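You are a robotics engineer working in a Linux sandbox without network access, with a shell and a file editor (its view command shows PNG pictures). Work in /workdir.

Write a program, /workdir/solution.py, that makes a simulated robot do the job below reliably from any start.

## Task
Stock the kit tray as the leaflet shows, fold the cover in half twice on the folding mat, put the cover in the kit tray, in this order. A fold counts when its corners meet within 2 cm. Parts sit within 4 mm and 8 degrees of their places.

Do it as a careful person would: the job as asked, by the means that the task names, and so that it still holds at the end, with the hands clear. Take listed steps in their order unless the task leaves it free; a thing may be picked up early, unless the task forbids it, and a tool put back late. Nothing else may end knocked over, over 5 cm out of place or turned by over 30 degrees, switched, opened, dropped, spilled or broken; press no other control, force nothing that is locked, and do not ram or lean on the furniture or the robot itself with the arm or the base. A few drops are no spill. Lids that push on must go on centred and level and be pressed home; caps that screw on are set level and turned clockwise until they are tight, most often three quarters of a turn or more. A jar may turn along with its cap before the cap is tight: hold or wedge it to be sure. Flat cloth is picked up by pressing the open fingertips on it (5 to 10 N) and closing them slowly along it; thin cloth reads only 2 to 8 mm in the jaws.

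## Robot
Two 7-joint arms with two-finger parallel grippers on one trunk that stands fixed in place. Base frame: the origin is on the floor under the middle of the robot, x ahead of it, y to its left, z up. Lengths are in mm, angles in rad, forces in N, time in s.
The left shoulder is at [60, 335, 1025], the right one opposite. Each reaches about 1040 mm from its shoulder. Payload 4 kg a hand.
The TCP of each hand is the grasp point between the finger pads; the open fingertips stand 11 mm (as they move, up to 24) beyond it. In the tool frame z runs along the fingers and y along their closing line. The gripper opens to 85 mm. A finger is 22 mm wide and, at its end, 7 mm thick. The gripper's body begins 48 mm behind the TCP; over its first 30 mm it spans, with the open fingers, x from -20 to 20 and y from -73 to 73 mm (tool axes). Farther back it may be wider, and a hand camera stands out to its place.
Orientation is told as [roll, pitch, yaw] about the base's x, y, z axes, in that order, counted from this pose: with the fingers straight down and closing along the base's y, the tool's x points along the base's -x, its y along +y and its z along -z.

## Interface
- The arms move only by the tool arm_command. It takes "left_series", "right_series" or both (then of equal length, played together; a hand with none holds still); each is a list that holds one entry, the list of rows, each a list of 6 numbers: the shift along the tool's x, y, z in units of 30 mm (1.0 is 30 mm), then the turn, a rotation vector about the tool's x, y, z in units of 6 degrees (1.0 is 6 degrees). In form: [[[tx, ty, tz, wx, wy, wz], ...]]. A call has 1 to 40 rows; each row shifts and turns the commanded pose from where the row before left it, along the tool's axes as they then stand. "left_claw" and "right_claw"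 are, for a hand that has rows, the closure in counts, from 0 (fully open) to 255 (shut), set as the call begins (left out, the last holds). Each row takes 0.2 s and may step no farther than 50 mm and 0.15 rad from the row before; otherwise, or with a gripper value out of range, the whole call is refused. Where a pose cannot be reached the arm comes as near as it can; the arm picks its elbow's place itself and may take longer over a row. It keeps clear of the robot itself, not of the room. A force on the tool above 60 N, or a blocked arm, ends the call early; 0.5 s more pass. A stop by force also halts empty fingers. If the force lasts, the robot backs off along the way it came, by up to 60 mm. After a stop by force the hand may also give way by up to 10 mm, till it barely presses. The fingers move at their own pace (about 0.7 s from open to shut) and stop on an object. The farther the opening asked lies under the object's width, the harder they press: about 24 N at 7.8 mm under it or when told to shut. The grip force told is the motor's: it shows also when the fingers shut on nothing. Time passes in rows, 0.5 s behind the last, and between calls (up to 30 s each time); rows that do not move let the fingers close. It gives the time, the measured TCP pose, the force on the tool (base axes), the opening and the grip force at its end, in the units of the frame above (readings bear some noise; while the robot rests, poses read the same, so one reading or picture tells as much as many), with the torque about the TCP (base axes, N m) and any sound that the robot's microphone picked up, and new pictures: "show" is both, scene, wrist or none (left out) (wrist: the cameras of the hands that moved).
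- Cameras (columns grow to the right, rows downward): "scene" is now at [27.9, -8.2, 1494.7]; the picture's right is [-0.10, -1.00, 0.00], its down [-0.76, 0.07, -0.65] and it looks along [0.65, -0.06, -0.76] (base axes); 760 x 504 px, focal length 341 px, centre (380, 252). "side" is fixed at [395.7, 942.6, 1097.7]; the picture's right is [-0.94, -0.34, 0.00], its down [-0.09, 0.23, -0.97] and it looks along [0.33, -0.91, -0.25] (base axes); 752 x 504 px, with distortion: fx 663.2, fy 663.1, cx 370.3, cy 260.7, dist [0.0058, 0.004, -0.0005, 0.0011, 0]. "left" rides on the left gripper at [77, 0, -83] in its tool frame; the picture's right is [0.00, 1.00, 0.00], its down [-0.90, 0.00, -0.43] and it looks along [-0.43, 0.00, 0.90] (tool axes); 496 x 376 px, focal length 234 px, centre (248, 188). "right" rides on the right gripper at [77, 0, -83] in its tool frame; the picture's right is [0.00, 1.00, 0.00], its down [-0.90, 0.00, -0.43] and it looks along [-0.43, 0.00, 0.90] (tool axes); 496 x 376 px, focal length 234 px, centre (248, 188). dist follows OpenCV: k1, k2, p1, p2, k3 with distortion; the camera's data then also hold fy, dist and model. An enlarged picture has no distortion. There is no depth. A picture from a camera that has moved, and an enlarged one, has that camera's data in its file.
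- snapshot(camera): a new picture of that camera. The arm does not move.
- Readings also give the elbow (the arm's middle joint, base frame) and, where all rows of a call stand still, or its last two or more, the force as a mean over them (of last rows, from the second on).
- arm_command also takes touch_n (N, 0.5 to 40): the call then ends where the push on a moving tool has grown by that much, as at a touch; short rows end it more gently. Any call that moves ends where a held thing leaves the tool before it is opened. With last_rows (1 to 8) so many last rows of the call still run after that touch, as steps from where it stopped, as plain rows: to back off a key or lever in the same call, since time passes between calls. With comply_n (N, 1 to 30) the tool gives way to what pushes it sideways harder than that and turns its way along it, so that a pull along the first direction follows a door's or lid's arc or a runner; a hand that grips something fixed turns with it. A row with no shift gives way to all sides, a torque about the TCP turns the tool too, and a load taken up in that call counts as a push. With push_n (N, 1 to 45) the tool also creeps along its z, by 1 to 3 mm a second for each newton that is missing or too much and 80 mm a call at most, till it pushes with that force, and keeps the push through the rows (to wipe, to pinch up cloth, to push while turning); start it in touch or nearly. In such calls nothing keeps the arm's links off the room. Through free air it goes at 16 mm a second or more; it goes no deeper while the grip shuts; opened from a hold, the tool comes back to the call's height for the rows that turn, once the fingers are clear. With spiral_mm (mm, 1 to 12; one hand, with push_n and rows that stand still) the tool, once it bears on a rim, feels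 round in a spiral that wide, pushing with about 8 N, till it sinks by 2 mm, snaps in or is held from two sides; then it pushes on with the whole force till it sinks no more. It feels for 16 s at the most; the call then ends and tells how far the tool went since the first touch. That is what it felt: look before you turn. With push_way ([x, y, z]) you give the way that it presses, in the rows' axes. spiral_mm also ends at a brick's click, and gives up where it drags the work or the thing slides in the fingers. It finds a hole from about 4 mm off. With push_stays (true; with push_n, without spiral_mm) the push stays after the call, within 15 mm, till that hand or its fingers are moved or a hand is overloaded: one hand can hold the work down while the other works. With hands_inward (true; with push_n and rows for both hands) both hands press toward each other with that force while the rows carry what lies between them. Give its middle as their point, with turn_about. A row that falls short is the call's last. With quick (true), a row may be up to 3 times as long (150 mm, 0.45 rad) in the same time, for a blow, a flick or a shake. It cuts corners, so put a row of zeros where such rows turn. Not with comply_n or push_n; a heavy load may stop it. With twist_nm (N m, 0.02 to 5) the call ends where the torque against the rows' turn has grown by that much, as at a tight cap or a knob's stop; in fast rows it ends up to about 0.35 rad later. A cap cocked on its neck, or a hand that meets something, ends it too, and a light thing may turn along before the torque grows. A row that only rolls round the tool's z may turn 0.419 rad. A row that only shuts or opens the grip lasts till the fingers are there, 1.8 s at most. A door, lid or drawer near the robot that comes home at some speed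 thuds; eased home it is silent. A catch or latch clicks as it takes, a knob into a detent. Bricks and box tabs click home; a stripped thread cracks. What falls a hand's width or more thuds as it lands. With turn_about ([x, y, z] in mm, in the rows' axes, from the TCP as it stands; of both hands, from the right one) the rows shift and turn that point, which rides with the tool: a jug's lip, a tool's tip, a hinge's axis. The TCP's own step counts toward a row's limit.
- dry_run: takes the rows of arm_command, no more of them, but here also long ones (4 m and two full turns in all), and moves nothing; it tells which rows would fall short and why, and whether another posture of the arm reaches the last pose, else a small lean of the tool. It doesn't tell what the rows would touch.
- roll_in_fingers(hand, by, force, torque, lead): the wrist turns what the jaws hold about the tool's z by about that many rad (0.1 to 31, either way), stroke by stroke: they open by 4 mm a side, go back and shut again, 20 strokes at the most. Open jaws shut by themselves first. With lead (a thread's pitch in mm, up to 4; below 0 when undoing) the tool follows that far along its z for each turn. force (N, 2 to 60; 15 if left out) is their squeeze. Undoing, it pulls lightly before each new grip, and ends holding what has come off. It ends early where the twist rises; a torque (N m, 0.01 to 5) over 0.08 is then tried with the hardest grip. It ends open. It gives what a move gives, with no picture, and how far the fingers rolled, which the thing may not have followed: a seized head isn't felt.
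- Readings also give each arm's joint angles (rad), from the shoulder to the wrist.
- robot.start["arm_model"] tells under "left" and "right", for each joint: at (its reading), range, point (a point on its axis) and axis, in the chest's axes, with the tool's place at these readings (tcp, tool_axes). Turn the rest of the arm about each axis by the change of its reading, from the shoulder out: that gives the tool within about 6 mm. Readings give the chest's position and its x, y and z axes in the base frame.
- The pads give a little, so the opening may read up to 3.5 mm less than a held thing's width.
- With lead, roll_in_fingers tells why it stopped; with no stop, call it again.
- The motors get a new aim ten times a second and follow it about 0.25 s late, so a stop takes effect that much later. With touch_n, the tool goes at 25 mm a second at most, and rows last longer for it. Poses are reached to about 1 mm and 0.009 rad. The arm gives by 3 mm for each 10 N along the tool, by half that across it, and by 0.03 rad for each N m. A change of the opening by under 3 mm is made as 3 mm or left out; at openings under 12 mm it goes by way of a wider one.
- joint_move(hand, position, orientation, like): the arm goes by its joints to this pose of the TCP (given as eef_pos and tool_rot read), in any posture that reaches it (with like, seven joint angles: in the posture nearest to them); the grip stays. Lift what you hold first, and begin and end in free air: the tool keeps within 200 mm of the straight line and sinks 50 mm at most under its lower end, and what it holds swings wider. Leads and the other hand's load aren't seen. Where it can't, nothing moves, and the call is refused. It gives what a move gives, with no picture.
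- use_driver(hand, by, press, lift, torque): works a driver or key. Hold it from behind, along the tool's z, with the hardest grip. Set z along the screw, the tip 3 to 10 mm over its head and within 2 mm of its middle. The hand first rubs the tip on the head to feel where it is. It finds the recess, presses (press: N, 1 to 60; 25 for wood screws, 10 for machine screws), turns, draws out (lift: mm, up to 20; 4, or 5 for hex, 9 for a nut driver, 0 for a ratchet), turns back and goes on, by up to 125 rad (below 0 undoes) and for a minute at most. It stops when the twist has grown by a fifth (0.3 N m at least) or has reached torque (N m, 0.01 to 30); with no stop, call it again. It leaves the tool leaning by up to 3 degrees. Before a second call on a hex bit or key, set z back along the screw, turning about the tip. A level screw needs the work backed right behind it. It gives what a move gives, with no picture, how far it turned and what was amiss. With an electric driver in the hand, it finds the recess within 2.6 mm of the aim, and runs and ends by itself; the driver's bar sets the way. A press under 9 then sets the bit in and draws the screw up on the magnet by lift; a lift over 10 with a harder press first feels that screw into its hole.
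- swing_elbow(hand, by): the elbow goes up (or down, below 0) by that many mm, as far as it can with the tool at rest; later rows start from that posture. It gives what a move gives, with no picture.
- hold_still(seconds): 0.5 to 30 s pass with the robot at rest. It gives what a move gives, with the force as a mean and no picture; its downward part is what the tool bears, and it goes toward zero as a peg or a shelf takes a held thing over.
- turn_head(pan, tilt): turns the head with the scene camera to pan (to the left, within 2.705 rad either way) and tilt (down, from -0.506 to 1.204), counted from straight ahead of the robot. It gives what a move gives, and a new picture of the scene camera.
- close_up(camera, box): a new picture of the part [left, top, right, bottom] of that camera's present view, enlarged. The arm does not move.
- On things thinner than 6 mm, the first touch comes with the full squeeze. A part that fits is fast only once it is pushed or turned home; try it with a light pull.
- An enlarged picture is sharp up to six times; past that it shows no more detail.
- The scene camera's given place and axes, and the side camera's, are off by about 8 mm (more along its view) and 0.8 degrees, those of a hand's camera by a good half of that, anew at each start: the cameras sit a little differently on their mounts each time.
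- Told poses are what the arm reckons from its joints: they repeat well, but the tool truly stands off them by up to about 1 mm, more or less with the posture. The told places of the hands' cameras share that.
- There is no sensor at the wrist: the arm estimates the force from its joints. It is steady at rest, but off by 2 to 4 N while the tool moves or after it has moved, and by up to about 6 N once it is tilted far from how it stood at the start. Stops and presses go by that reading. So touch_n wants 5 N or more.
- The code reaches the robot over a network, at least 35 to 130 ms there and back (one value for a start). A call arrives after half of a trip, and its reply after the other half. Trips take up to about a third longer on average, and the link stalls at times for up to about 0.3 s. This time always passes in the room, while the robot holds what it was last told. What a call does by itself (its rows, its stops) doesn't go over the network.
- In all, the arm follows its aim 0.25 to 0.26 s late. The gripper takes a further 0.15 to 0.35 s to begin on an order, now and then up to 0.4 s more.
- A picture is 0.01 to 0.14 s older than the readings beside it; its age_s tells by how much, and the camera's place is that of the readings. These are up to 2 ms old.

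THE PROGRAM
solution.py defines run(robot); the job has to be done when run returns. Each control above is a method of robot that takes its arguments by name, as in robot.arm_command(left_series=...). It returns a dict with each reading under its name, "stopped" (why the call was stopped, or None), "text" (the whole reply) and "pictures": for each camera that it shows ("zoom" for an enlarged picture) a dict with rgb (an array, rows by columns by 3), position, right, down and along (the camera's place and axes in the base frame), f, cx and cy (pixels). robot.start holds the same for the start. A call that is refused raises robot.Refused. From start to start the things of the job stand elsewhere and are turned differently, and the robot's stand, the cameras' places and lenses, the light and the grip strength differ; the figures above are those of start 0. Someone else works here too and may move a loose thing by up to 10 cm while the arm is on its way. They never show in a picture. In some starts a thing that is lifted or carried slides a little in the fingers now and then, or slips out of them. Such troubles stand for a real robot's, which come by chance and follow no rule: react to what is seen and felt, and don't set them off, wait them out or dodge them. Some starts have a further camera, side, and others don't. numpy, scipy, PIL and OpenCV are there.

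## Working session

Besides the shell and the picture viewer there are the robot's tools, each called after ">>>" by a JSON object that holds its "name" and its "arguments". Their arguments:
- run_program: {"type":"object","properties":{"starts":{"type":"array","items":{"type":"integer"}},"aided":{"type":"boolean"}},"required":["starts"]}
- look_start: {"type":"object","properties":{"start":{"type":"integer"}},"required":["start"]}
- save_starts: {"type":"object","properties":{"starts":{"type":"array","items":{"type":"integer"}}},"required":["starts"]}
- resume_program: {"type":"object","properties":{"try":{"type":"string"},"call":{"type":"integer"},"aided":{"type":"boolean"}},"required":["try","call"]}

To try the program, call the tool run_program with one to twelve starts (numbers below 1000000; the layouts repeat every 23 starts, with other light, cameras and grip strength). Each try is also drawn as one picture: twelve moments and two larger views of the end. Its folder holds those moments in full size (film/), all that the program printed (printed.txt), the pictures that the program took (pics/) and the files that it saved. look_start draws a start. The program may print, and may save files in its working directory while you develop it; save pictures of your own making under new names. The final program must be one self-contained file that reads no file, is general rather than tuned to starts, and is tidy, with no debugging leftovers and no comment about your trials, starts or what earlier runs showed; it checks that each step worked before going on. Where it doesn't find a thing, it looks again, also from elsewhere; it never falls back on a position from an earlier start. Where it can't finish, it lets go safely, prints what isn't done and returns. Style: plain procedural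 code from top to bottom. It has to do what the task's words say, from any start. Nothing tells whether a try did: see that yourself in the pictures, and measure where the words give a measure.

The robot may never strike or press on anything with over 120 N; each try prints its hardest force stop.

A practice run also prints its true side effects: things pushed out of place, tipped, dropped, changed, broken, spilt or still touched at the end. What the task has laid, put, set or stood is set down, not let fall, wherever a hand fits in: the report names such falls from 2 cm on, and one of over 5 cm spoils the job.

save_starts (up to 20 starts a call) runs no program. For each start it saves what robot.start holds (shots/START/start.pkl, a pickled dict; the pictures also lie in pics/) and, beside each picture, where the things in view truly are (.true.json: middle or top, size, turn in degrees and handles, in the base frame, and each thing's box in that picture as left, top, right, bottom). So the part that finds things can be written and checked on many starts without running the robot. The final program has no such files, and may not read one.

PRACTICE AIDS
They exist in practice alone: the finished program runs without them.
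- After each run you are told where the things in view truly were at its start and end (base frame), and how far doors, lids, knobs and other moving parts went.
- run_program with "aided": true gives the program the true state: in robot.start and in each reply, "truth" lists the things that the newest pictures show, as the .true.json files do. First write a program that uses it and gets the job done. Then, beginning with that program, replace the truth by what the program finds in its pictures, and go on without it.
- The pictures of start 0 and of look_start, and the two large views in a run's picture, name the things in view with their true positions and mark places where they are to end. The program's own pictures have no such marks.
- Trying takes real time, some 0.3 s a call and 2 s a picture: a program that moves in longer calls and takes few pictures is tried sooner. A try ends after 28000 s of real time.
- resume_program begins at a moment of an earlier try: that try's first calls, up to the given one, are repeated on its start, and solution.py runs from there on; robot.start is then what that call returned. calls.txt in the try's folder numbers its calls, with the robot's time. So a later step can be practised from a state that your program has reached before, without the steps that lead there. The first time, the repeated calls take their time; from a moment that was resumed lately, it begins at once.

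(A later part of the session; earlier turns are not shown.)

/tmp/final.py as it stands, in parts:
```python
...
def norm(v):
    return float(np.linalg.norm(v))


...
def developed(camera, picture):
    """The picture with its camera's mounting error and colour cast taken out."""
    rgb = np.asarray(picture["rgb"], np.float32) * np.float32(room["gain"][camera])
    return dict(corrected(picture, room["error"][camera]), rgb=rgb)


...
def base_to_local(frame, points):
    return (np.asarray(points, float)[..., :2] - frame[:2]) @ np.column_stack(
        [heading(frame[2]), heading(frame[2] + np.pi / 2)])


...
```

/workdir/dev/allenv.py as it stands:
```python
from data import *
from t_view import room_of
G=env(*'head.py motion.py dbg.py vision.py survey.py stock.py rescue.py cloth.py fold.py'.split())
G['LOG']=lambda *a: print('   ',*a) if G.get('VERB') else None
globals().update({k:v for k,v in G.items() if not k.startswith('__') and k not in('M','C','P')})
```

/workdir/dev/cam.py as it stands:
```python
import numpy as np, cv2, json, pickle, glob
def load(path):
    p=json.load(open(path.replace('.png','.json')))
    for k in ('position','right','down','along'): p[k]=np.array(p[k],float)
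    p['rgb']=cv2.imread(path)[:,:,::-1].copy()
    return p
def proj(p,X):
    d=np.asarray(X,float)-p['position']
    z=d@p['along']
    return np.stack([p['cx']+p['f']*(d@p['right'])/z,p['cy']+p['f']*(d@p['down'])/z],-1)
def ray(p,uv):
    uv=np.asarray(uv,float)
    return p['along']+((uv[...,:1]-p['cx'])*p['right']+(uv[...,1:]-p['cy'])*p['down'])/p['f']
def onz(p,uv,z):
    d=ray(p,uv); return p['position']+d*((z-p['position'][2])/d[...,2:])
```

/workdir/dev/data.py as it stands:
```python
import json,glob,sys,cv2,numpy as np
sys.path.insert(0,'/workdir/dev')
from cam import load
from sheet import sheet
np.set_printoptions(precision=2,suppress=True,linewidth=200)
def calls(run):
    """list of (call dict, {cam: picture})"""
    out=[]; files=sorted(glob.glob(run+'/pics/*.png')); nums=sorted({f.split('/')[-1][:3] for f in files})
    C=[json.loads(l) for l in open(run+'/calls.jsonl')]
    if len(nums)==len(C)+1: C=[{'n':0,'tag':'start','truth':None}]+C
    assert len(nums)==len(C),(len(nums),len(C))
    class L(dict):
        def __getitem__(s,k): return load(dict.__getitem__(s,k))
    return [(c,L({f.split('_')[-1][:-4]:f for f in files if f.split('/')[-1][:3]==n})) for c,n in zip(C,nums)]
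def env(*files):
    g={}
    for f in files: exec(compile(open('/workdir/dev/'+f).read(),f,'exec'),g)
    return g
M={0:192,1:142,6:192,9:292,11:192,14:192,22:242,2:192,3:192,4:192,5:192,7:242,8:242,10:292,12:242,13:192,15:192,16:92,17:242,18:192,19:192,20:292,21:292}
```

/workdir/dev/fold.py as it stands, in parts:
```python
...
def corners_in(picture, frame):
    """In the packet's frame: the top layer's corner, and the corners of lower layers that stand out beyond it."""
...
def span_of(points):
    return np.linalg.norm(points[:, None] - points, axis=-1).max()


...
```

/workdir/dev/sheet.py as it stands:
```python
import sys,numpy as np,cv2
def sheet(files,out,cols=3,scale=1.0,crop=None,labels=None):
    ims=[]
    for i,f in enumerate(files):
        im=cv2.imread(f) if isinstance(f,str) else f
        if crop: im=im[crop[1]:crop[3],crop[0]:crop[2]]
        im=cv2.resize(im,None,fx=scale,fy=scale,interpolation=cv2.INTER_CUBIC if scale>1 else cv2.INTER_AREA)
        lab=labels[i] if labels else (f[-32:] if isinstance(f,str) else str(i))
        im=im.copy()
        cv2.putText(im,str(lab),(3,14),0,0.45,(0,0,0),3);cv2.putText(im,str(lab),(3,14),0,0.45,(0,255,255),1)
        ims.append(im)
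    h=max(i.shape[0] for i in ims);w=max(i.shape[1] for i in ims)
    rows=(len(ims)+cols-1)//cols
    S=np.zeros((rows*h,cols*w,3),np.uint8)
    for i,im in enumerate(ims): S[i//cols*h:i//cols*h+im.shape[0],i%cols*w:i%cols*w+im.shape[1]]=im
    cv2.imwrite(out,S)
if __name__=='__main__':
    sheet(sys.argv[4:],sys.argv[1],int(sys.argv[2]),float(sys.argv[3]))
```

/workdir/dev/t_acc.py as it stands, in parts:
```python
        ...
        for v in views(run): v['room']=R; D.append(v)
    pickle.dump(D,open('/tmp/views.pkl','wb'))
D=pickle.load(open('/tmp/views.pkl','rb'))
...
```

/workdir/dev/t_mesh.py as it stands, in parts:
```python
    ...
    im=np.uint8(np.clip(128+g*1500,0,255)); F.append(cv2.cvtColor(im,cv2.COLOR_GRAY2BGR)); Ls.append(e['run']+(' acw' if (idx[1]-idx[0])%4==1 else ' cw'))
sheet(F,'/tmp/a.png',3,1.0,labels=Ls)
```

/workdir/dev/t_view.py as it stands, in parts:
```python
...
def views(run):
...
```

```bash
cd /workdir/dev; python - <<'E'
s=open('data.py').read()
s=s.replace("nums=sorted({f.split('/')[-1][:3] for f in files})","nums=sorted({int(f.split('/')[-1].split('_')[0]) for f in files})").replace("if f.split('/')[-1][:3]==n}","if int(f.split('/')[-1].split('_')[0])==n}")
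open('data.py','w').write(s)
E
time python t_acc.py 050 051 053 054 2>&1 | cut -c1-200
```

```text
050/93 #335 r est  1.8 way  3.5 spr  0.0 TRUE 14.2 (13.9) top [5, -6] lower [[5, -1]] | 11,-8,2 8,-6,3 0,0,5 3,-9,7
050/97 #251 l est  2.2 way  3.8 spr  0.0 TRUE 20.9 (16.8) top [5, -10] lower [[5, -6]] | 1,-6,0 7,-9,1 10,0,18 4,-15,11
051/111 #341 r est  2.5 way  1.3 spr  0.0 TRUE 17.9 (16.5) top [8, -15] lower [[5, -9]] | 5,-4,9 1,-2,12 17,0,19 6,-10,10
051/111 #323 l est  2.5 way  4.3 spr  0.0 TRUE 16.3 (15.6) top [7, -18] lower [[7, -13]] | 5,-12,8 2,-9,12 17,-4,16 4,-13,12
050/95 #348 l est  2.9 way  3.2 spr  0.0 TRUE 20.9 (14.6) top [14, 3] lower [[13, 10]] | 20,2,0 21,1,2 12,9,4 15,-4,19
050/97 #286 r est  2.9 way  4.7 spr  0.0 TRUE 13.7 ( 8.2) top [6, -9] lower [[7, -5]] | 2,-1,2 2,-6,3 0,0,15 1,-8,13
054/158 #349 l est  3.3 way  5.5 spr  0.0 TRUE 17.2 (16.5) top [0, -8] lower [[-2, -7]] | 4,-4,0 11,-2,7 -4,-5,4 0,-9,16
050/94 #341 r est  3.6 way  3.5 spr  0.0 TRUE 14.4 ( 8.0) top [14, -2] lower [[8, 1]] | 9,2,2 6,2,4 14,2,6 10,0,16
050/90 #494 r est  3.8 way  5.4 spr  0.0 TRUE 13.6 ( 7.8) top [14, -9] lower [[16, -5]] | 10,-6,2 12,-3,2 6,-7,7 11,-7,15
051/104 #292 r est  3.8 way  6.3 spr  0.0 TRUE  6.4 ( 5.0) top [2, -4] lower [[3, -3]] | 4,1,2 1,0,3 0,0,4 2,-2,6
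050/99 #415 r est  3.9 way  1.4 spr  0.0 TRUE 38.3 (38.3) top [15, -10] lower [[11, -2]] | 40,4,2 5,-12,2 7,-1,2 15,-9,14
054/137 #155 l est  4.0 way  4.1 spr  0.0 TRUE 11.7 (11.0) top [4, -9] lower [[4, -2]] | 2,-5,0 3,-3,1 4,0,1 5,-10,5
050/79 #267 l est  4.5 way  6.5 spr  0.0 TRUE 19.4 (19.4) top [10, -9] lower [[13, -5]] | 6,-20,9 11,-1,10 10,-6,11 9,-9,16
051/102 #499 r est  4.8 way  7.3 spr  0.0 TRUE 16.0 (16.0) top [5, -4] lower [[6, -4]] | 20,-2,2 18,-2,3 4,-2,2 6,-3,5
050/79 #305 r est  4.8 way  7.3 spr  0.0 TRUE 14.8 (14.1) top [12, -6] lower [[12, -6]] | 5,-16,9 8,-2,12 6,-9,12 10,-6,18
051/109 #267 r est  5.0 way  7.3 spr  0.0 TRUE 10.0 ( 9.8) top [4, -9] lower [[7, -7]] | 3,-9,4 7,0,6 4,-1,5 3,-9,7
050/99 #418 r est  5.0 way  7.4 spr  0.0 TRUE 38.3 (38.3) top [4, -3] lower [[6, -1]] | 40,4,2 5,-12,2 7,-1,2 15,-9,14
051/103 #251 l est  5.2 way  7.4 spr  0.0 TRUE  5.8 ( 4.2) top [-2, -5] lower [[1, -2]] | 0,0,1 0,0,3 -1,-2,3 -2,-3,5
053/125 #267 l est  5.2 way  6.6 spr  0.0 TRUE 17.9 (11.4) top [8, -2] lower [[3, -3]] | 1,0,2 6,-1,9 -5,-3,11 4,-7,18
050/98 #258 l est  5.2 way  6.0 spr  0.0 TRUE 17.5 (15.0) top [-2, -10] lower [[1, -4]] | 5,1,0 7,-1,2 0,-1,1 -3,-11,9
054/158 #144 l est  5.3 way  7.2 spr  0.0 TRUE 20.9 (20.2) top [11, -6] lower [[14, -2]] | 6,-19,9 14,0,4 15,-5,6 11,-7,7
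050/97 #289 r est  5.4 way  7.7 spr  0.0 TRUE 13.7 ( 8.2) top [0, -2] lower [[3, 0]] | 2,-1,2 2,-6,3 0,0,15 1,-8,13
054/137 #183 r est  5.4 way  6.9 spr  0.0 TRUE 12.1 (12.0) top [3, -7] lower [[6, -2]] | 3,-5,2 2,-3,4 4,2,4 2,-9,5
053/130 #420 r est  5.5 way  3.8 spr  0.0 TRUE 28.5 (26.7) top [9, -16] lower [[7, -6]] | 14,0,5 17,-1,9 3,-3,8 6,-24,15
050/95 #361 l est  5.5 way  3.7 spr  0.0 TRUE 23.1 (19.9) top [20, 12] lower [[18, 21]] | 20,2,0 21,1,2 17,20,3 23,6,20
054/138 #340 r est  5.5 way  5.9 spr  0.0 TRUE 27.7 (26.2) top [19, -1] lower [[12, 0]] | 9,2,2 36,0,11 12,-9,16 14,3,16
054/141 #168 l est  5.5 way  5.9 spr  0.0 TRUE 21.4 (19.8) top [0, -10] lower [[2, -2]] | 10,0,2 12,0,3 0,0,0 -1,-13,11
053/133 #391 l est  5.8 way  6.5 spr  0.0 TRUE 23.8 (12.2) top [9, -3] lower [[2, -3]] | 11,0,0 13,0,2 1,-1,0 7,-1,23
050/94 #328 r est  5.9 way  6.8 spr  0.0 TRUE 15.2 (11.7) top [4, -5] lower [[7, 2]] | 9,2,2 6,2,5 12,1,6 6,-8,12
051/107 #555 r est  6.1 way  8.6 spr  0.0 TRUE  4.1 ( 2.8) top [3, -6] lower [[6, -6]] | 1,-5,5 3,-3,6 2,-4,7 1,-4,9
053/129 #323 r est  6.1 way  8.3 spr  0.0 TRUE 18.1 (18.0) top [1, -6] lower [[5, -4]] | 3,-14,2 11,1,3 4,0,3 0,-6,7
051/103 #269 r est  6.3 way  8.5 spr  0.0 TRUE  7.1 ( 5.0) top [1, -5] lower [[6, -3]] | 3,0,4 0,-3,5 0,-3,7 0,-4,9
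053/135 #316 l est  6.4 way  7.0 spr  0.0 TRUE 22.1 (21.9) top [-3, -13] lower [[0, -5]] | 8,0,3 11,-1,4 -3,-2,5 -4,-15,7
050/94 #325 r est  6.4 way  5.6 spr  0.0 TRUE 15.2 (11.7) top [7, -11] lower [[8, -1]] | 9,2,2 6,2,5 12,1,6 6,-8,12
050/97 #254 l est  6.4 way  8.5 spr  0.0 TRUE 20.9 (16.8) top [5, -3] lower [[9, 0]] | 1,-6,0 7,-9,1 10,0,18 4,-15,11
050/92 #238 l est  6.5 way  8.6 spr  0.0 TRUE  8.2 ( 7.1) top [1, -2] lower [[5, 0]] | 4,0,0 0,-4,2 1,-2,3 1,-3,6
050/94 #293 l est  6.5 way  7.9 spr  0.0 TRUE 15.7 (12.8) top [8, -10] lower [[3, -11]] | 4,-8,0 1,-8,2 12,-5,1 11,0,11
050/90 #456 l est  6.5 way  8.2 spr  0.0 TRUE 15.8 (11.0) top [-2, -7] lower [[2, -3]] | 1,-1,0 6,-4,2 0,-12,4 0,-10,13
053/125 #1066 l est  6.6 way  9.0 spr  0.0 TRUE 12.0 (10.4) top [0, -3] lower [[1, -6]] | 8,0,0 7,-1,8 -1,-2,6 0,0,7
051/107 #537 l est  6.7 way  9.1 spr  0.0 TRUE 13.7 (13.6) top [0, -3] lower [[2, -4]] | 0,-13,0 4,0,2 2,-2,3 0,-2,3
050/95 #345 l est  6.7 way  4.4 spr  0.0 TRUE 20.9 (14.6) top [18, -2] lower [[14, 9]] | 20,2,0 21,1,2 12,9,4 15,-4,19
051/109 #249 l est  6.8 way  9.0 spr  0.0 TRUE 17.6 (17.5) top [2, -3] lower [[6, -2]] | 1,-13,0 8,2,2 4,0,1 2,-3,4
053/134 #343 l est  6.8 way  6.2 spr  0.0 TRUE 16.1 (15.3) top [-4, -14] lower [[-3, -4]] | 3,-3,0 2,-3,6 -3,-1,6 -4,-15,5
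050/94 #303 l est  6.9 way  9.4 spr  0.0 TRUE  8.2 ( 5.1) top [1, -7] lower [[2, -10]] | 4,-8,0 1,-7,1 6,-6,2 1,-5,7
050/92 #269 r est  6.9 way  9.4 spr  0.0 TRUE  7.5 ( 7.2) top [2, -4] lower [[3, -6]] | 8,0,2 2,-3,4 4,-1,5 4,0,8
050/79 #270 l est  7.0 way  8.9 spr  0.0 TRUE 19.4 (19.4) top [6, -4] lower [[11, 0]] | 6,-20,9 11,-1,10 10,-6,11 9,-9,16
054/154 #141 l est  7.0 way  7.7 spr  0.0 TRUE 16.0 (16.0) top [0, -12] lower [[4, -5]] | 5,-8,0 7,-7,1 2,0,10 0,-16,10
051/110 #430 r est  7.1 way  9.6 spr  0.0 TRUE 13.6 ( 9.2) top [3, -4] lower [[6, -6]] | 11,-2,2 8,0,9 4,-2,8 2,-4,12
051/110 #412 l est  7.1 way  9.2 spr  0.0 TRUE 14.2 (12.2) top [-2, -8] lower [[2, -6]] | 7,-5,0 6,0,7 1,-2,6 -3,-6,9
053/135 #344 r est  7.3 way  8.9 spr  0.0 TRUE 16.1 (11.4) top [26, -6] lower [[22, -9]] | 19,-4,5 20,-2,6 12,-3,19 23,-2,15
050/90 #453 l est  7.3 way  6.4 spr  0.0 TRUE 15.8 (11.0) top [2, -12] lower [[3, -1]] | 1,-1,0 6,-4,2 0,-12,4 0,-10,13
051/105 #457 l est  7.3 way  5.7 spr  0.0 TRUE 20.3 (19.0) top [6, -14] lower [[4, -3]] | 3,-1,0 5,-4,2 6,-3,14 4,-20,7
050/94 #344 r est  7.3 way  9.5 spr  0.0 TRUE 14.4 ( 8.0) top [8, 5] lower [[7, 1]] | 9,2,2 6,2,4 14,2,6 10,0,16
054/148 #253 l est  7.7 way 10.2 spr  0.0 TRUE 20.2 (20.1) top [6, -1] lower [[9, -4]] | 2,-12,0 -1,-17,5 8,0,3 6,-1,4
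050/98 #261 l est  7.8 way  9.8 spr  0.0 TRUE 17.5 (15.0) top [-5, -6] lower [[0, -3]] | 5,1,0 7,-1,2 0,-1,1 -3,-11,9
054/137 #364 r est  8.0 way  7.7 spr  0.0 TRUE 33.8 (32.6) top [24, -14] lower [[27, -3]] | 48,0,2 28,-4,2 18,2,2 19,-14,11
050/98 #287 l est  8.0 way  9.7 spr  0.0 TRUE 14.6 ( 9.1) top [2, -1] lower [[-2, -5]] | 5,0,0 7,-1,3 -1,-2,0 1,0,14
050/92 #244 l est  8.0 way  9.2 spr  0.0 TRUE  8.2 ( 7.1) top [-1, -6] lower [[5, 1]] | 4,0,0 0,-4,2 1,-2,3 1,-3,6
053/127 #307 r est  8.1 way  7.8 spr  0.0 TRUE 24.9 (24.8) top [3, -18] lower [[6, -8]] | 14,-6,5 17,-3,7 4,-7,2 1,-22,9
053/136 #549 l est  8.2 way 10.7 spr  0.0 TRUE 21.1 (21.0) top [2, 3] lower [[4, -1]] | 0,-20,3 8,-1,1 2,-3,2 1,0,3
054/154 #159 r est  8.2 way 10.7 spr  0.0 TRUE 18.8 (17.0) top [1, -4] lower [[2, -7]] | 11,-3,2 6,-4,2 1,-2,9 0,-15,10
051/102 #479 r est  8.2 way  8.7 spr  0.0 TRUE 17.0 (17.0) top [13, -3] lower [[5, -4]] | 20,-1,2 18,-1,3 3,-2,2 12,-2,10
050/79 #308 r est  8.4 way 10.8 spr  0.0 TRUE 14.8 (14.1) top [5, 0] lower [[9, -2]] | 5,-16,9 8,-2,12 6,-9,12 10,-6,18
051/102 #489 r est  8.5 way  6.1 spr  0.0 TRUE 23.8 (23.3) top [11, -15] lower [[6, -3]] | 20,-1,2 18,-1,3 4,-1,2 10,-22,7
053/134 #361 r est  8.8 way  8.9 spr  0.0 TRUE 16.4 (15.3) top [1, -17] lower [[5, -7]] | 10,-2,2 9,-2,8 4,-2,8 2,-15,8
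053/128 #411 l est  8.9 way 11.3 spr  0.0 TRUE 17.8 (17.8) top [-2, 2] lower [[-1, -2]] | 1,-17,0 12,-3,0 -3,-4,2 -2,-1,2
050/93 #341 r est  8.9 way  8.5 spr  0.0 TRUE 14.2 (13.9) top [0, -13] lower [[4, -2]] | 11,-8,2 8,-6,3 0,0,5 3,-9,7
053/129 #285 l est  8.9 way 11.4 spr  0.0 TRUE 19.4 (19.4) top [2, 0] lower [[3, -4]] | 0,-16,0 11,0,1 4,-1,1 1,0,6
050/97 #238 l est  8.9 way  9.3 spr  0.0 TRUE 27.9 (24.2) top [-1, -15] lower [[4, -6]] | 1,-6,0 8,-8,1 10,-1,19 0,-22,5
053/136 #567 r est  9.3 way 10.4 spr  0.0 TRUE 20.0 (18.2) top [9, -7] lower [[16, 0]] | 7,-15,6 13,2,5 7,-2,11 4,-4,22
054/158 #387 r est  9.3 way 11.0 spr  0.0 TRUE 23.3 (15.6) top [10, -9] lower [[18, -5]] | 17,-3,2 21,-3,11 9,-3,5 8,-11,22
050/92 #263 r est  9.5 way 11.7 spr  0.0 TRUE  7.5 ( 7.2) top [4, 1] lower [[4, -5]] | 8,0,2 2,-3,4 4,-1,5 4,0,8
050/92 #241 l est  9.5 way 11.9 spr  0.0 TRUE  8.2 ( 7.1) top [-1, 1] lower [[0, -4]] | 4,0,0 0,-4,2 1,-2,3 1,-3,6
050/99 #431 r est  9.5 way  8.3 spr  0.0 TRUE 38.6 (38.6) top [24, -6] lower [[12, -2]] | 41,3,2 5,-12,2 6,-3,2 23,-4,15
050/98 #290 l est  9.6 way 12.1 spr  0.0 TRUE 14.6 ( 9.1) top [-2, 4] lower [[0, -1]] | 5,0,0 7,-1,3 -1,-2,0 1,0,14
050/93 #300 l est 10.1 way  9.9 spr  0.0 TRUE 26.5 (26.5) top [-5, -14] lower [[0, -3]] | 6,0,0 5,0,4 -1,-2,5 -1,-25,5
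051/108 #511 l est 10.1 way 12.4 spr  0.0 TRUE 24.4 (17.5) top [1, 0] lower [[8, -1]] | 5,-8,1 1,-11,4 15,-8,15 5,5,21
050/79 #292 r est 10.1 way 11.0 spr  0.0 TRUE 15.8 (15.3) top [2, -11] lower [[9, -3]] | 5,-16,9 8,-2,12 7,-9,12 4,-17,16
050/99 #382 l est 10.1 way  9.7 spr  0.0 TRUE 38.8 (38.8) top [24, -12] lower [[13, -12]] | 44,-5,0 9,-21,0 13,-10,1 25,-8,13
053/133 #429 r est 10.1 way  8.1 spr  0.0 TRUE 27.8 (17.0) top [8, -13] lower [[5, 1]] | 14,4,2 15,3,4 4,6,2 5,-9,24
051/108 #529 r est 10.1 way 12.6 spr  0.0 TRUE 18.8 (15.8) top [5, -5] lower [[11, -7]] | 15,-11,3 9,-14,4 20,-9,14 7,-1,16
050/95 #383 r est 10.3 way 10.9 spr  0.0 TRUE 31.2 (31.1) top [0, -13] lower [[7, -3]] | 7,-33,2 7,-33,3 5,-2,4 2,-19,14
050/93 #338 r est 10.3 way 12.8 spr  0.0 TRUE 14.2 (13.9) top [0, 4] lower [[2, -1]] | 11,-8,2 8,-6,3 0,0,5 3,-9,7
050/92 #266 r est 10.4 way 12.8 spr  0.0 TRUE  7.5 ( 7.2) top [3, 4] lower [[4, -1]] | 8,0,2 2,-3,4 4,-1,5 4,0,8
051/111 #313 l est 10.5 way 12.2 spr  0.0 TRUE 15.8 (15.7) top [12, -7] lower [[7, -13]] | 4,-11,8 2,-8,12 16,-2,10 11,-4,9
050/99 #421 r est 10.5 way  8.3 spr  0.0 TRUE 38.3 (38.3) top [11, -18] lower [[7, -4]] | 40,4,2 5,-12,2 7,-1,2 15,-9,14
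050/98 #264 l est 10.5 way 10.5 spr  0.0 TRUE 17.5 (15.0) top [-5, -14] lower [[1, -3]] | 5,1,0 7,-1,2 0,-1,1 -3,-11,9
054/141 #206 r est 10.5 way 10.5 spr  0.0 TRUE 13.7 (11.2) top [14, -4] lower [[3, -5]] | 11,-1,3 10,0,5 1,-1,3 12,-3,11
050/94 #306 l est 10.5 way 13.0 spr  0.0 TRUE  8.2 ( 5.1) top [-2, -2] lower [[0, -8]] | 4,-8,0 1,-7,1 6,-6,2 1,-5,7
050/79 #289 r est 10.7 way 11.0 spr  0.0 TRUE 15.8 (15.3) top [6, -17] lower [[12, -6]] | 5,-16,9 8,-2,12 7,-9,12 4,-17,16
050/97 #292 r est 10.8 way 10.5 spr  0.0 TRUE 13.7 ( 8.2) top [0, -19] lower [[5, -7]] | 2,-1,2 2,-6,3 0,0,15 1,-8,13
050/95 #358 l est 11.0 way  8.5 spr  0.0 TRUE 23.1 (19.9) top [26, 6] lower [[19, 20]] | 20,2,0 21,1,2 17,20,3 23,6,20
053/133 #439 r est 11.0 way 12.4 spr  0.0 TRUE 24.8 (11.2) top [12, 6] lower [[5, 0]] | 15,3,2 15,2,4 4,5,2 9,11,25
053/128 #429 r est 11.1 way 13.5 spr  0.0 TRUE 20.7 (20.6) top [0, 2] lower [[4, -4]] | 10,-10,2 18,1,4 1,-2,5 0,-5,6
050/95 #380 r est 11.1 way 10.4 spr  0.0 TRUE 31.2 (31.1) top [5, -17] lower [[9, -3]] | 7,-33,2 7,-33,3 5,-2,4 2,-19,14
054/137 #336 l est 11.1 way  9.2 spr  0.0 TRUE 20.6 (16.0) top [9, -16] lower [[7, -1]] | 6,0,0 9,-3,1 0,-6,15 5,-16,13
054/138 #312 l est 11.1 way 10.7 spr  0.0 TRUE 35.6 (35.1) top [0, -13] lower [[5, -1]] | 3,0,0 29,-2,7 5,-11,13 -2,-16,13
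051/104 #274 l est 11.2 way 13.7 spr  0.0 TRUE 11.2 (11.2) top [4, 5] lower [[7, -1]] | 6,0,0 4,-1,1 3,-1,2 13,3,3
050/99 #385 l est 11.5 way 12.6 spr  0.0 TRUE 38.8 (38.8) top [20, -5] lower [[12, -11]] | 44,-5,0 9,-21,0 13,-10,1 25,-8,13
051/107 #405 l est 11.5 way 10.3 spr  0.0 TRUE 21.9 (21.8) top [-1, -18] lower [[1, -3]] | 9,0,2 4,-8,4 0,0,5 5,-21,6
050/94 #331 r est 11.5 way 11.0 spr  0.0 TRUE 15.2 (11.7) top [3, -15] lower [[8, -1]] | 9,2,2 6,2,5 12,1,6 6,-8,12
054/155 #215 r est 11.5 way  8.9 spr 11.5 TRUE 15.0 (14.9) top [6, -6] lower [[12, -6], [3, -13]] | 3,-10,2 0,-12,3 10,-1,5 5,-6,6
051/107 #395 l est 11.7 way 10.2 spr  0.0 TRUE 20.9 (20.2) top [1, -19] lower [[1, -3]] | 9,0,2 4,-8,4 0,-2,5 2,-19,7
054/147 #175 r est 11.7 way  6.0 spr 11.7 TRUE 15.9 (15.8) top [6, -18] lower [[12, -8], [5, -17]] | 1,-15,2 8,-4,5 9,-3,7 3,-17,9
050/96 #350 l est 11.8 way  7.6 spr 11.8 TRUE 27.5 (13.2) top [7, -4] lower [[16, 0], [5, -5]] | 16,1,0 18,-3,1 5,-5,9 13,-9,25
050/93 #313 l est 12.0 way 14.3 spr  0.0 TRUE  9.4 ( 8.9) top [0, 12] lower [[1, 4]] | 6,0,0 4,0,1 -1,3,3 2,5,2
053/135 #334 r est 12.1 way 12.4 spr  0.0 TRUE 27.6 (22.5) top [16, -20] lower [[23, -8]] | 19,-4,5 20,-2,6 11,-4,21 8,-22,22
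050/90 #497 r est 12.1 way 14.6 spr  0.0 TRUE 13.6 ( 7.8) top [4, -2] lower [[9, -8]] | 10,-6,2 12,-3,2 6,-7,7 11,-7,15
050/96 #337 l est 12.2 way  6.2 spr 12.2 TRUE 25.7 (14.0) top [13, -1] lower [[16, 0], [5, -7]] | 16,1,0 19,-4,1 5,-5,11 18,-7,24
053/125 #257 l est 12.3 way 11.7 spr  0.0 TRUE 24.3 (19.1) top [-1, -16] lower [[4, -2]] | 1,0,3 7,-3,11 -1,-4,15 -1,-19,18
050/97 #235 l est 12.3 way 11.4 spr  0.0 TRUE 27.9 (24.2) top [1, -22] lower [[4, -6]] | 1,-6,0 8,-8,1 10,-1,19 0,-22,5
054/137 #173 r est 12.3 way 11.7 spr  0.0 TRUE 19.2 (19.1) top [3, -16] lower [[7, -2]] | 3,-5,2 2,-3,4 5,1,4 1,-17,6
054/158 #339 l est 12.4 way 10.2 spr  0.0 TRUE 22.8 (18.7) top [17, -15] lower [[4, -5]] | 4,-4,0 16,-5,14 0,-9,11 18,-15,15
050/97 #267 l est 12.5 way 14.9 spr  0.0 TRUE 19.2 (14.1) top [8, 13] lower [[10, 5]] | 1,-6,0 6,-9,1 7,1,13 9,4,14
050/98 #274 l est 12.6 way  7.3 spr  9.1 TRUE 17.7 (10.8) top [10, -1] lower [[7, 0], [0, -7]] | 5,0,0 7,-1,4 0,-4,3 8,1,17
053/127 #289 l est 12.6 way  7.2 spr  9.2 TRUE 19.7 (15.6) top [8, -7] lower [[4, -6], [-2, -13]] | 2,-5,1 9,-1,2 -2,-11,0 5,-6,17
053/130 #402 l est 12.9 way  4.2 spr 12.9 TRUE 27.5 (24.4) top [10, -12] lower [[13, 0], [3, -7]] | 10,1,4 15,0,8 0,-4,6 7,-22,17
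050/79 #295 r est 13.1 way 13.2 spr  0.0 TRUE 15.8 (15.3) top [3, -22] lower [[11, -10]] | 5,-16,9 8,-2,12 7,-9,12 4,-17,16
050/93 #297 l est 13.1 way 11.9 spr  0.0 TRUE 26.5 (26.5) top [-2, -21] lower [[0, -5]] | 6,0,0 5,0,4 -1,-2,5 -1,-25,5
053/131 #311 l est 13.1 way 13.9 spr  0.0 TRUE 22.2 (21.0) top [2, -12] lower [[12, -3]] | 1,-21,7 11,-2,0 3,-15,7 1,-13,9
050/94 #287 l est 13.1 way 14.3 spr  0.0 TRUE 15.7 (12.8) top [11, -4] lower [[2, -11]] | 4,-8,0 1,-8,2 12,-5,1 11,0,11
050/99 #434 r est 13.3 way 13.4 spr  0.0 TRUE 38.6 (38.6) top [19, 0] lower [[6, -3]] | 41,3,2 5,-12,2 6,-3,2 23,-4,15
050/79 #254 l est 13.5 way 14.1 spr  0.0 TRUE 18.6 (18.4) top [-1, -11] lower [[10, -1]] | 5,-19,9 10,-1,8 10,-5,9 0,-17,11
054/147 #165 r est 13.7 way  8.2 spr 13.3 TRUE 18.7 (18.7) top [5, -21] lower [[12, -7], [4, -17]] | 1,-15,2 8,-4,6 9,-4,7 3,-21,7
053/125 #1084 r est 13.8 way 15.0 spr  0.0 TRUE 14.4 (13.0) top [4, -8] lower [[16, -2]] | 13,1,2 12,0,10 2,-2,7 2,-5,8
054/158 #377 r est 13.9 way 14.5 spr  0.0 TRUE 24.0 (18.8) top [29, 2] lower [[17, -5]] | 17,-3,2 21,-3,12 9,-3,6 27,1,21
054/148 #271 r est 13.9 way  5.7 spr 13.9 TRUE 21.0 (20.8) top [13, -18] lower [[20, -8], [9, -16]] | 8,-14,2 4,-16,8 17,0,11 11,-17,8
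050/98 #309 r est 13.9 way  9.2 spr 11.5 TRUE 19.7 (17.0) top [5, -17] lower [[12, -2], [5, -12]] | 11,0,2 13,-3,6 3,-9,4 3,-15,12
050/90 #481 r est 14.0 way 15.0 spr  0.0 TRUE 25.5 (22.5) top [-2, -18] lower [[10, -9]] | 10,-5,2 13,-3,2 7,-8,7 0,-21,14
053/125 #285 r est 14.0 way 10.5 spr  9.3 TRUE 25.3 (22.8) top [7, -16] lower [[14, -2], [8, -9]] | 12,2,5 13,0,12 3,-1,16 4,-19,16
051/106 #427 l est 14.0 way 10.1 spr 11.3 TRUE 15.7 (15.2) top [-1, -16] lower [[9, -5], [2, -13]] | 8,-3,0 14,-4,1 0,-10,3 3,-14,6
050/96 #334 l est 14.1 way  3.9 spr 14.1 TRUE 25.7 (14.0) top [18, -12] lower [[17, 0], [8, -11]] | 16,1,0 19,-4,1 5,-5,11 18,-7,24
053/125 #784 l est 14.1 way 15.8 spr  0.0 TRUE 18.7 (18.6) top [0, -3] lower [[12, 1]] | 0,-12,2 11,2,0 2,-6,11 1,-3,14
051/105 #467 l est 14.3 way 12.4 spr  0.0 TRUE 25.5 (25.0) top [7, -21] lower [[4, -3]] | 3,-1,0 5,-4,2 6,-3,14 4,-26,5
051/102 #461 l est 14.3 way  5.1 spr 14.3 TRUE 16.1 (13.9) top [25, -5] lower [[27, -3], [13, -8]] | 26,-2,0 26,-3,1 13,-6,1 24,-3,12
053/133 #419 r est 14.4 way 12.6 spr  0.0 TRUE 30.7 (22.8) top [6, -19] lower [[6, -1]] | 14,3,2 15,3,4 4,3,2 2,-15,23
050/98 #312 r est 14.5 way 15.1 spr  0.0 TRUE 19.7 (17.0) top [1, -11] lower [[12, 0]] | 11,0,2 13,-3,6 3,-9,4 3,-15,12
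051/108 #491 l est 14.8 way 15.7 spr  0.0 TRUE 20.8 (17.0) top [13, -3] lower [[2, -11]] | 6,-8,3 1,-11,5 13,-8,14 16,-3,17
050/98 #325 r est 14.8 way  8.8 spr 11.7 TRUE 14.5 (11.7) top [13, -2] lower [[12, -2], [4, -11]] | 11,0,2 13,-2,6 3,-8,4 12,-1,13
054/141 #196 r est 14.9 way 14.1 spr  0.0 TRUE 26.5 (26.1) top [-2, -20] lower [[4, -3]] | 11,-1,3 10,0,5 2,0,3 -3,-22,9
053/136 #283 l est 14.9 way 15.4 spr  0.0 TRUE 22.9 (22.8) top [0, -12] lower [[11, -1]] | 0,-21,3 9,0,2 0,-14,5 0,-12,7
050/96 #347 l est 15.0 way  9.0 spr 13.8 TRUE 27.5 (13.2) top [12, -16] lower [[17, 1], [8, -9]] | 16,1,0 18,-3,1 5,-5,9 13,-9,25
050/99 #372 l est 15.0 way 15.2 spr  0.0 TRUE 40.2 (40.2) top [28, -5] lower [[14, -10]] | 44,-5,0 8,-22,0 13,-9,2 32,-8,14
053/130 #392 l est 15.1 way  9.9 spr 12.7 TRUE 28.9 (28.7) top [3, -14] lower [[13, 0], [3, -8]] | 10,1,4 15,0,8 0,-5,5 0,-24,12
053/127 #269 l est 15.3 way 14.6 spr  0.0 TRUE 28.4 (27.8) top [-3, -24] lower [[3, -7]] | 2,-5,2 10,-1,3 -1,-8,6 -4,-24,9
054/158 #329 l est 15.3 way 14.5 spr  0.0 TRUE 28.9 (28.6) top [-1, -23] lower [[4, -5]] | 4,-4,0 16,-5,12 0,-8,11 -1,-27,16
050/91 #318 r est 15.4 way  1.3 spr 15.4 TRUE 17.2 (16.1) top [10, -20] lower [[9, -7], [3, -21]] | -1,-20,2 5,-5,3 6,-13,5 4,-15,17
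050/90 #459 l est 15.5 way 14.6 spr  0.0 TRUE 15.8 (11.0) top [-1, -19] lower [[4, -1]] | 1,-1,0 6,-4,2 0,-12,4 0,-10,13
050/91 #305 r est 15.8 way  5.1 spr 15.8 TRUE 23.5 (21.2) top [3, -22] lower [[7, -8], [1, -22]] | -2,-19,2 5,-5,5 7,-13,6 3,-27,15
054/137 #326 l est 15.9 way 14.1 spr  0.0 TRUE 25.1 (22.0) top [7, -22] lower [[6, -2]] | 6,0,0 9,-3,1 0,-8,15 5,-22,12
050/91 #302 r est 16.0 way  9.9 spr 14.0 TRUE 23.5 (21.2) top [9, -29] lower [[9, -9], [2, -22]] | -2,-19,2 5,-5,5 7,-13,6 3,-27,15
050/98 #277 l est 16.1 way 17.7 spr  0.0 TRUE 17.7 (10.8) top [6, 5] lower [[-1, -6]] | 5,0,0 7,-1,4 0,-4,3 8,1,17
053/128 #290 l est 16.2 way 16.1 spr  0.0 TRUE 18.8 (18.4) top [0, -16] lower [[10, -1]] | 0,-15,0 8,0,0 6,-2,3 0,-17,4
051/105 #573 l est 16.2 way  5.0 spr 16.2 TRUE 24.9 (23.3) top [3, -10] lower [[6, -2], [0, -17]] | -1,-17,0 5,0,0 19,-8,2 0,-5,18
054/158 #367 r est 16.2 way 15.4 spr  0.0 TRUE 35.4 (30.5) top [11, -23] lower [[17, -4]] | 16,-2,2 21,-4,11 9,-3,4 5,-30,21
050/98 #328 r est 16.3 way 18.1 spr  0.0 TRUE 14.5 (11.7) top [9, 3] lower [[4, -9]] | 11,0,2 13,-2,6 3,-8,4 12,-1,13
050/91 #321 r est 16.4 way  7.8 spr 16.4 TRUE 17.2 (16.1) top [4, -12] lower [[8, -7], [2, -22]] | -1,-20,2 5,-5,3 6,-13,5 4,-15,17
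050/79 #251 l est 16.4 way 16.8 spr  0.0 TRUE 18.6 (18.4) top [2, -16] lower [[13, -3]] | 5,-19,9 10,-1,8 10,-5,9 0,-17,11
054/138 #130 l est 16.5 way  8.5 spr 16.5 TRUE 25.5 (24.2) top [2, -19] lower [[8, -2], [2, -17]] | 0,-16,2 7,0,3 3,-24,11 1,-19,15
050/94 #290 l est 16.6 way 18.3 spr  0.0 TRUE 15.7 (12.8) top [8, 2] lower [[2, -10]] | 4,-8,0 1,-8,2 12,-5,1 11,0,11
050/91 #308 r est 16.6 way 10.2 spr 14.0 TRUE 23.5 (21.2) top [4, -29] lower [[7, -10], [1, -22]] | -2,-19,2 5,-5,5 7,-13,6 3,-27,15
053/125 #295 r est 16.8 way  8.9 spr 13.7 TRUE 16.9 (13.0) top [19, -4] lower [[14, -2], [5, -12]] | 12,2,5 14,0,13 1,-4,14 14,-7,19
050/93 #316 l est 16.8 way 19.1 spr  0.0 TRUE  9.4 ( 8.9) top [-1, 17] lower [[0, 4]] | 6,0,0 4,0,1 -1,3,3 2,5,2
050/79 #257 l est 16.8 way 17.0 spr  0.0 TRUE 18.6 (18.4) top [1, -20] lower [[12, -6]] | 5,-19,9 10,-1,8 10,-5,9 0,-17,11
054/147 #332 l est 16.8 way  6.4 spr 16.8 TRUE 17.9 (17.9) top [11, -7] lower [[10, -2], [3, -17]] | 0,-16,0 8,0,0 11,-3,2 9,-8,3
051/105 #447 l est 17.0 way 16.2 spr  0.0 TRUE 26.6 (25.7) top [-2, -21] lower [[5, -2]] | 3,-1,0 5,-5,2 7,-5,15 -2,-26,2
054/147 #137 l est 17.1 way  7.3 spr 17.1 TRUE 16.9 (16.4) top [9, -6] lower [[15, -3], [3, -15]] | 1,-14,0 11,-1,4 11,-2,5 6,-6,7
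053/125 #1056 l est 17.2 way 13.2 spr 10.5 TRUE 18.4 (17.0) top [0, -18] lower [[10, -2], [1, -8]] | 8,0,0 8,-2,9 -1,-3,7 0,-14,7
054/139 #234 l est 17.3 way 18.3 spr  0.0 TRUE 22.0 (19.1) top [2, -14] lower [[16, -5]] | 0,-15,0 0,-16,2 11,0,11 0,-14,5
051/105 #563 l est 17.3 way  6.9 spr 17.3 TRUE 27.3 (23.3) top [14, -11] lower [[7, -1], [0, -17]] | -1,-17,0 5,0,0 19,-8,3 9,-10,24
053/128 #300 l est 17.7 way 10.8 spr 15.9 TRUE 16.6 (16.6) top [6, -1] lower [[9, -1], [2, -15]] | 0,-15,0 8,0,0 6,-1,2 6,-3,4
051/106 #284 l est 17.8 way 11.7 spr 14.9 TRUE 25.0 (22.0) top [14, -22] lower [[23, -4], [11, -12]] | 23,-3,0 21,-6,0 8,-8,8 12,-22,12
050/97 #264 l est 18.0 way 19.3 spr  0.0 TRUE 19.2 (14.1) top [13, 6] lower [[4, -6]] | 1,-6,0 6,-9,1 7,1,13 9,4,14
050/95 #386 r est 18.0 way 17.3 spr  0.0 TRUE 31.2 (31.1) top [0, -23] lower [[8, -4]] | 7,-33,2 7,-33,3 5,-2,4 2,-19,14
053/125 #646 l est 18.4 way  5.2 spr 18.4 TRUE 26.0 (17.7) top [11, -10] lower [[7, -2], [2, -19]] | 0,-15,7 4,1,3 14,-12,17 3,-8,27
051/107 #385 l est 18.6 way 17.9 spr  0.0 TRUE 27.6 (27.5) top [-7, -24] lower [[1, -5]] | 9,0,2 4,-8,5 0,-2,6 -5,-23,5
053/131 #564 l est 18.7 way  9.7 spr 18.7 TRUE 18.0 (15.0) top [6, 5] lower [[16, 9], [4, -5]] | 4,-3,3 1,-3,10 11,4,0 11,8,15
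054/155 #197 l est 18.9 way 20.8 spr  0.0 TRUE 17.8 (17.8) top [6, -4] lower [[3, -19]] | 1,-18,0 2,-18,2 11,-4,1 6,-6,3
053/136 #439 l est 19.2 way 11.7 spr 18.1 TRUE 20.5 (20.2) top [0, -26] lower [[11, -7], [2, -23]] | 0,-22,4 7,-6,4 8,-6,8 0,-24,5
050/90 #478 r est 19.2 way 19.1 spr  0.0 TRUE 25.5 (22.5) top [3, -23] lower [[15, -6]] | 10,-5,2 13,-3,2 7,-8,7 0,-21,14
050/97 #241 l est 19.3 way 18.2 spr  0.0 TRUE 27.9 (24.2) top [-1, -27] lower [[5, -5]] | 1,-6,0 8,-8,1 10,-1,19 0,-22,5
054/138 #302 l est 19.5 way 18.6 spr  0.0 TRUE 41.2 (41.2) top [-3, -22] lower [[5, -1]] | 4,0,0 30,-1,9 10,-14,14 -4,-23,9
050/91 #280 l est 19.6 way  9.8 spr 19.6 TRUE 19.2 (19.2) top [8, -3] lower [[13, 0], [3, -17]] | 1,-16,0 10,0,0 12,-7,2 9,-8,12
050/96 #401 r est 19.9 way 21.5 spr  0.0 TRUE 24.2 (18.9) top [-5, -3] lower [[13, 1]] | 12,2,2 13,-3,4 -4,-7,8 5,-5,24
050/91 #277 l est 20.0 way  2.8 spr 20.0 TRUE 19.2 (19.2) top [13, -10] lower [[14, 0], [3, -17]] | 1,-16,0 10,0,0 12,-7,2 9,-8,12
050/96 #398 r est 20.2 way  7.8 spr 20.2 TRUE 24.2 (18.9) top [3, -14] lower [[14, 1], [-2, -12]] | 12,2,2 13,-3,4 -4,-7,8 5,-5,24
051/108 #260 l est 20.3 way 21.6 spr  0.0 TRUE 20.3 (19.1) top [15, 4] lower [[5, -11]] | 14,0,0 12,-1,10 3,-7,12 16,6,19
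053/133 #381 l est 20.3 way 15.7 spr 11.8 TRUE 30.5 (25.0) top [0, -19] lower [[13, -1], [2, -6]] | 11,0,0 13,0,2 0,-3,2 -1,-19,19
050/91 #283 l est 20.5 way  5.3 spr 20.5 TRUE 19.2 (19.2) top [8, -17] lower [[13, 0], [2, -17]] | 1,-16,0 10,0,0 12,-7,2 9,-8,12
053/128 #280 l est 20.7 way 22.3 spr  0.0 TRUE 17.0 (16.6) top [8, 0] lower [[1, -16]] | 0,-15,0 8,0,0 6,-3,3 8,0,4
054/139 #244 l est 20.7 way  7.1 spr 20.7 TRUE 23.0 (21.3) top [6, -12] lower [[17, -2], [2, -16]] | 0,-15,0 0,-16,2 12,1,9 4,-16,6
053/131 #554 l est 20.8 way 19.1 spr  0.0 TRUE 25.1 (20.1) top [2, -31] lower [[4, -6]] | 4,-3,3 0,-4,10 6,-22,4 0,-23,18
051/105 #621 r est 20.9 way 19.3 spr  0.0 TRUE 32.4 (32.2) top [12, -27] lower [[13, -3]] | 6,-12,2 9,0,4 23,-2,5 6,-30,9
053/125 #802 r est 21.2 way 17.5 spr 13.3 TRUE 25.2 (22.2) top [4, -13] lower [[21, 0], [14, -11]] | 9,-8,4 17,3,4 9,-9,15 3,-13,16
050/98 #315 r est 21.8 way 15.8 spr 13.9 TRUE 19.7 (17.0) top [1, -24] lower [[12, -2], [4, -13]] | 11,0,2 13,-3,6 3,-9,4 3,-15,12
051/105 #611 r est 22.0 way 20.1 spr  0.0 TRUE 42.6 (42.2) top [12, -31] lower [[12, -5]] | 5,-13,2 9,-1,4 23,-7,5 -2,-41,11
051/105 #601 r est 22.0 way 20.8 spr  0.0 TRUE 32.0 (29.2) top [7, -29] lower [[12, -4]] | 5,-12,2 9,-2,4 23,-6,5 3,-27,18
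053/125 #936 l est 22.3 way 12.8 spr 17.7 TRUE 20.5 (20.4) top [14, -10] lower [[9, -9], [2, -26]] | 7,-18,10 25,-10,6 5,-5,6 12,-3,15
054/147 #155 r est 22.4 way 16.5 spr 13.8 TRUE 30.4 (30.4) top [1, -30] lower [[12, -8], [3, -18]] | 0,-15,2 8,-5,7 10,-4,8 0,-32,6
051/106 #417 l est 22.5 way 18.0 spr 10.9 TRUE 26.9 (26.9) top [-2, -26] lower [[10, -4], [3, -12]] | 8,-3,0 16,-4,1 1,-8,5 -1,-25,1
053/125 #812 r est 22.9 way 18.0 spr 13.4 TRUE 27.6 (23.8) top [4, -20] lower [[20, -2], [12, -13]] | 9,-8,4 17,3,4 9,-8,15 7,-17,18
051/104 #264 l est 22.9 way 22.2 spr  0.0 TRUE 26.6 (26.6) top [-3, -23] lower [[8, 0]] | 6,0,0 4,-2,1 4,-2,3 -2,-24,0
053/136 #293 l est 23.5 way  9.5 spr 23.5 TRUE 27.1 (27.0) top [9, -5] lower [[12, 0], [4, -22]] | 1,-22,5 9,0,2 22,-5,7 7,-7,6
051/106 #274 l est 24.2 way 18.5 spr 14.6 TRUE 31.7 (27.3) top [15, -30] lower [[23, -4], [11, -13]] | 23,-3,0 21,-7,0 8,-8,10 12,-28,16
053/136 #429 l est 25.1 way 27.0 spr  0.0 TRUE 21.7 (21.6) top [7, -2] lower [[3, -23]] | 0,-23,4 7,-6,3 7,-6,5 5,-3,6
051/108 #501 l est 25.1 way 23.1 spr  0.0 TRUE 39.9 (26.2) top [9, -38] lower [[6, -9]] | 6,-8,4 1,-11,7 16,-13,18 14,-33,34
051/108 #270 l est 25.4 way 15.8 spr 17.6 TRUE 29.7 (29.5) top [24, 1] lower [[14, 1], [4, -14]] | 14,0,0 13,-2,11 2,-8,14 28,5,17
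050/96 #372 r est 25.5 way 16.5 spr 20.1 TRUE 34.6 (30.1) top [-2, -22] lower [[13, 1], [-1, -13]] | 10,1,4 12,-5,5 -1,-11,13 1,-27,21
054/145 #288 l est 25.7 way 11.4 spr 25.7 TRUE 32.9 (27.6) top [10, -22] lower [[27, -6], [3, -17]] | 24,-3,4 24,-4,6 2,-15,0 6,-24,22
053/127 #279 l est 26.0 way 22.2 spr  9.3 TRUE 39.9 (38.9) top [-6, -33] lower [[5, -7], [-1, -14]] | 2,-5,2 10,-1,4 -2,-11,0 -7,-35,13
051/102 #314 l est 26.0 way 18.1 spr 18.1 TRUE 34.8 (34.1) top [4, -27] lower [[21, -5], [8, -17]] | 20,-2,4 24,-4,6 6,-16,0 1,-29,13
054/158 #174 r est 26.1 way 22.0 spr  9.7 TRUE 35.6 (35.1) top [5, -36] lower [[13, -8], [7, -16]] | 4,-13,10 10,-3,12 14,-6,15 4,-37,6
050/62 #283 l est 26.1 way 16.6 spr 26.1 TRUE 30.2 (28.8) top [7, -16] lower [[29, -10], [10, -27]] | 35,-15,2 26,-11,16 9,-27,11 20,-17,22
053/131 #329 r est 26.7 way 20.3 spr 15.8 TRUE 32.6 (31.3) top [2, -31] lower [[17, -7], [11, -21]] | 8,-19,9 16,-3,4 8,-16,11 1,-30,13
050/90 #484 r est 26.8 way 26.4 spr  0.0 TRUE 25.5 (22.5) top [0, -30] lower [[15, -6]] | 10,-5,2 13,-3,2 7,-8,7 0,-21,14
250
real	0m6.565s
user	0m5.690s
sys	0m0.704s
```

```bash
cd /workdir/dev; cat > t_acc2.py <<'E'
from allenv import *
import pickle
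import matplotlib; matplotlib.use('Agg')
E
cat > t_acc2.py <<'E'
from allenv import *
import pickle
D=pickle.load(open('/tmp/views.pkl','rb')); R=[]
for v in D:
    if tuple(v['spot'])!=(-40,75): continue
    G['room'].clear(); G['room'].update(v['room'])
    pic=developed(v['hand'],v['zoom']); top,lower=corners_in(pic,v['frame'])
    c=v['corners']; loc=np.c_[base_to_local(v['frame'],c),c[:,2]-743]
    gap=np.linalg.norm(c[:,None]-c,axis=-1).max(); gap2=np.linalg.norm(c[:,None,:2]-c[:,:2],axis=-1).max()
    low=np.linalg.norm(c[:3,None]-c[:3],axis=-1).max()
    R.append(dict(name=v['run'][14:].replace('_start','/')+'#%d'%v['n'],top=top,lower=lower,loc=loc,gap=gap,gap2=gap2,low=low,hand=v['hand']))
pickle.dump(R,open('/tmp/acc.pkl','wb'))
print(len(R))
e=np.array([np.r_[r['top']-r['loc'][3,:2],r['loc'][3,2]-r['loc'][:3,2].min()] for r in R if r['gap']<40])
print('top err',e.mean(0),e.std(0),np.median(e,0))
for lo,hi in ((0,7),(7,12),(12,17),(17,40)):
    k=(e[:,2]>=lo)&(e[:,2]<hi); print(lo,hi,k.sum(),e[k].mean(0),e[k].std(0))
img=np.full((900,1200,3),255,np.uint8)
for r in R:
    d=r['top']-(r['lower'].min(0)+r['lower'].max(0))/2; n=len(r['lower'])>1
    p=(int(300+600*n+d[0]*12),int(300-d[1]*16))
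    col=(0,150,0) if r['gap']<=20 else (0,160,255) if r['gap2']<=20 else (0,0,255)
    cv2.putText(img,'%d'%r['gap']+('/%d'%span_of(r['lower']) if n else ''),p,0,0.4,col,1)
for o in (300,900):
    cv2.line(img,(o,0),(o,900),(200,200,200)); 
    for k in range(-20,21,10): cv2.line(img,(o+k*12,0),(o+k*12,900),(230,230,230))
for k in range(-30,16,5): cv2.line(img,(0,300-k*16),(1200,300-k*16),(230,230,230)); cv2.putText(img,str(k),(0,300-k*16),0,0.4,(0,0,0),1)
cv2.imwrite('/tmp/a.png',img)
E
python t_acc2.py
```

```text
182
top err [ 0.89  0.19 10.11] [2.35 3.56 6.5 ] [ 1.02 -0.01  9.  ]
0 7 63 [-0.06  1.06  3.83] [1.99 2.58 1.59]
7 12 35 [1.57 1.06 8.8 ] [1.51 3.9  1.49]
12 17 40 [ 1.32 -0.22 13.65] [2.35 3.18 1.28]
17 40 30 [ 1.54 -2.14 20.6 ] [3.12 4.22 3.15]
```

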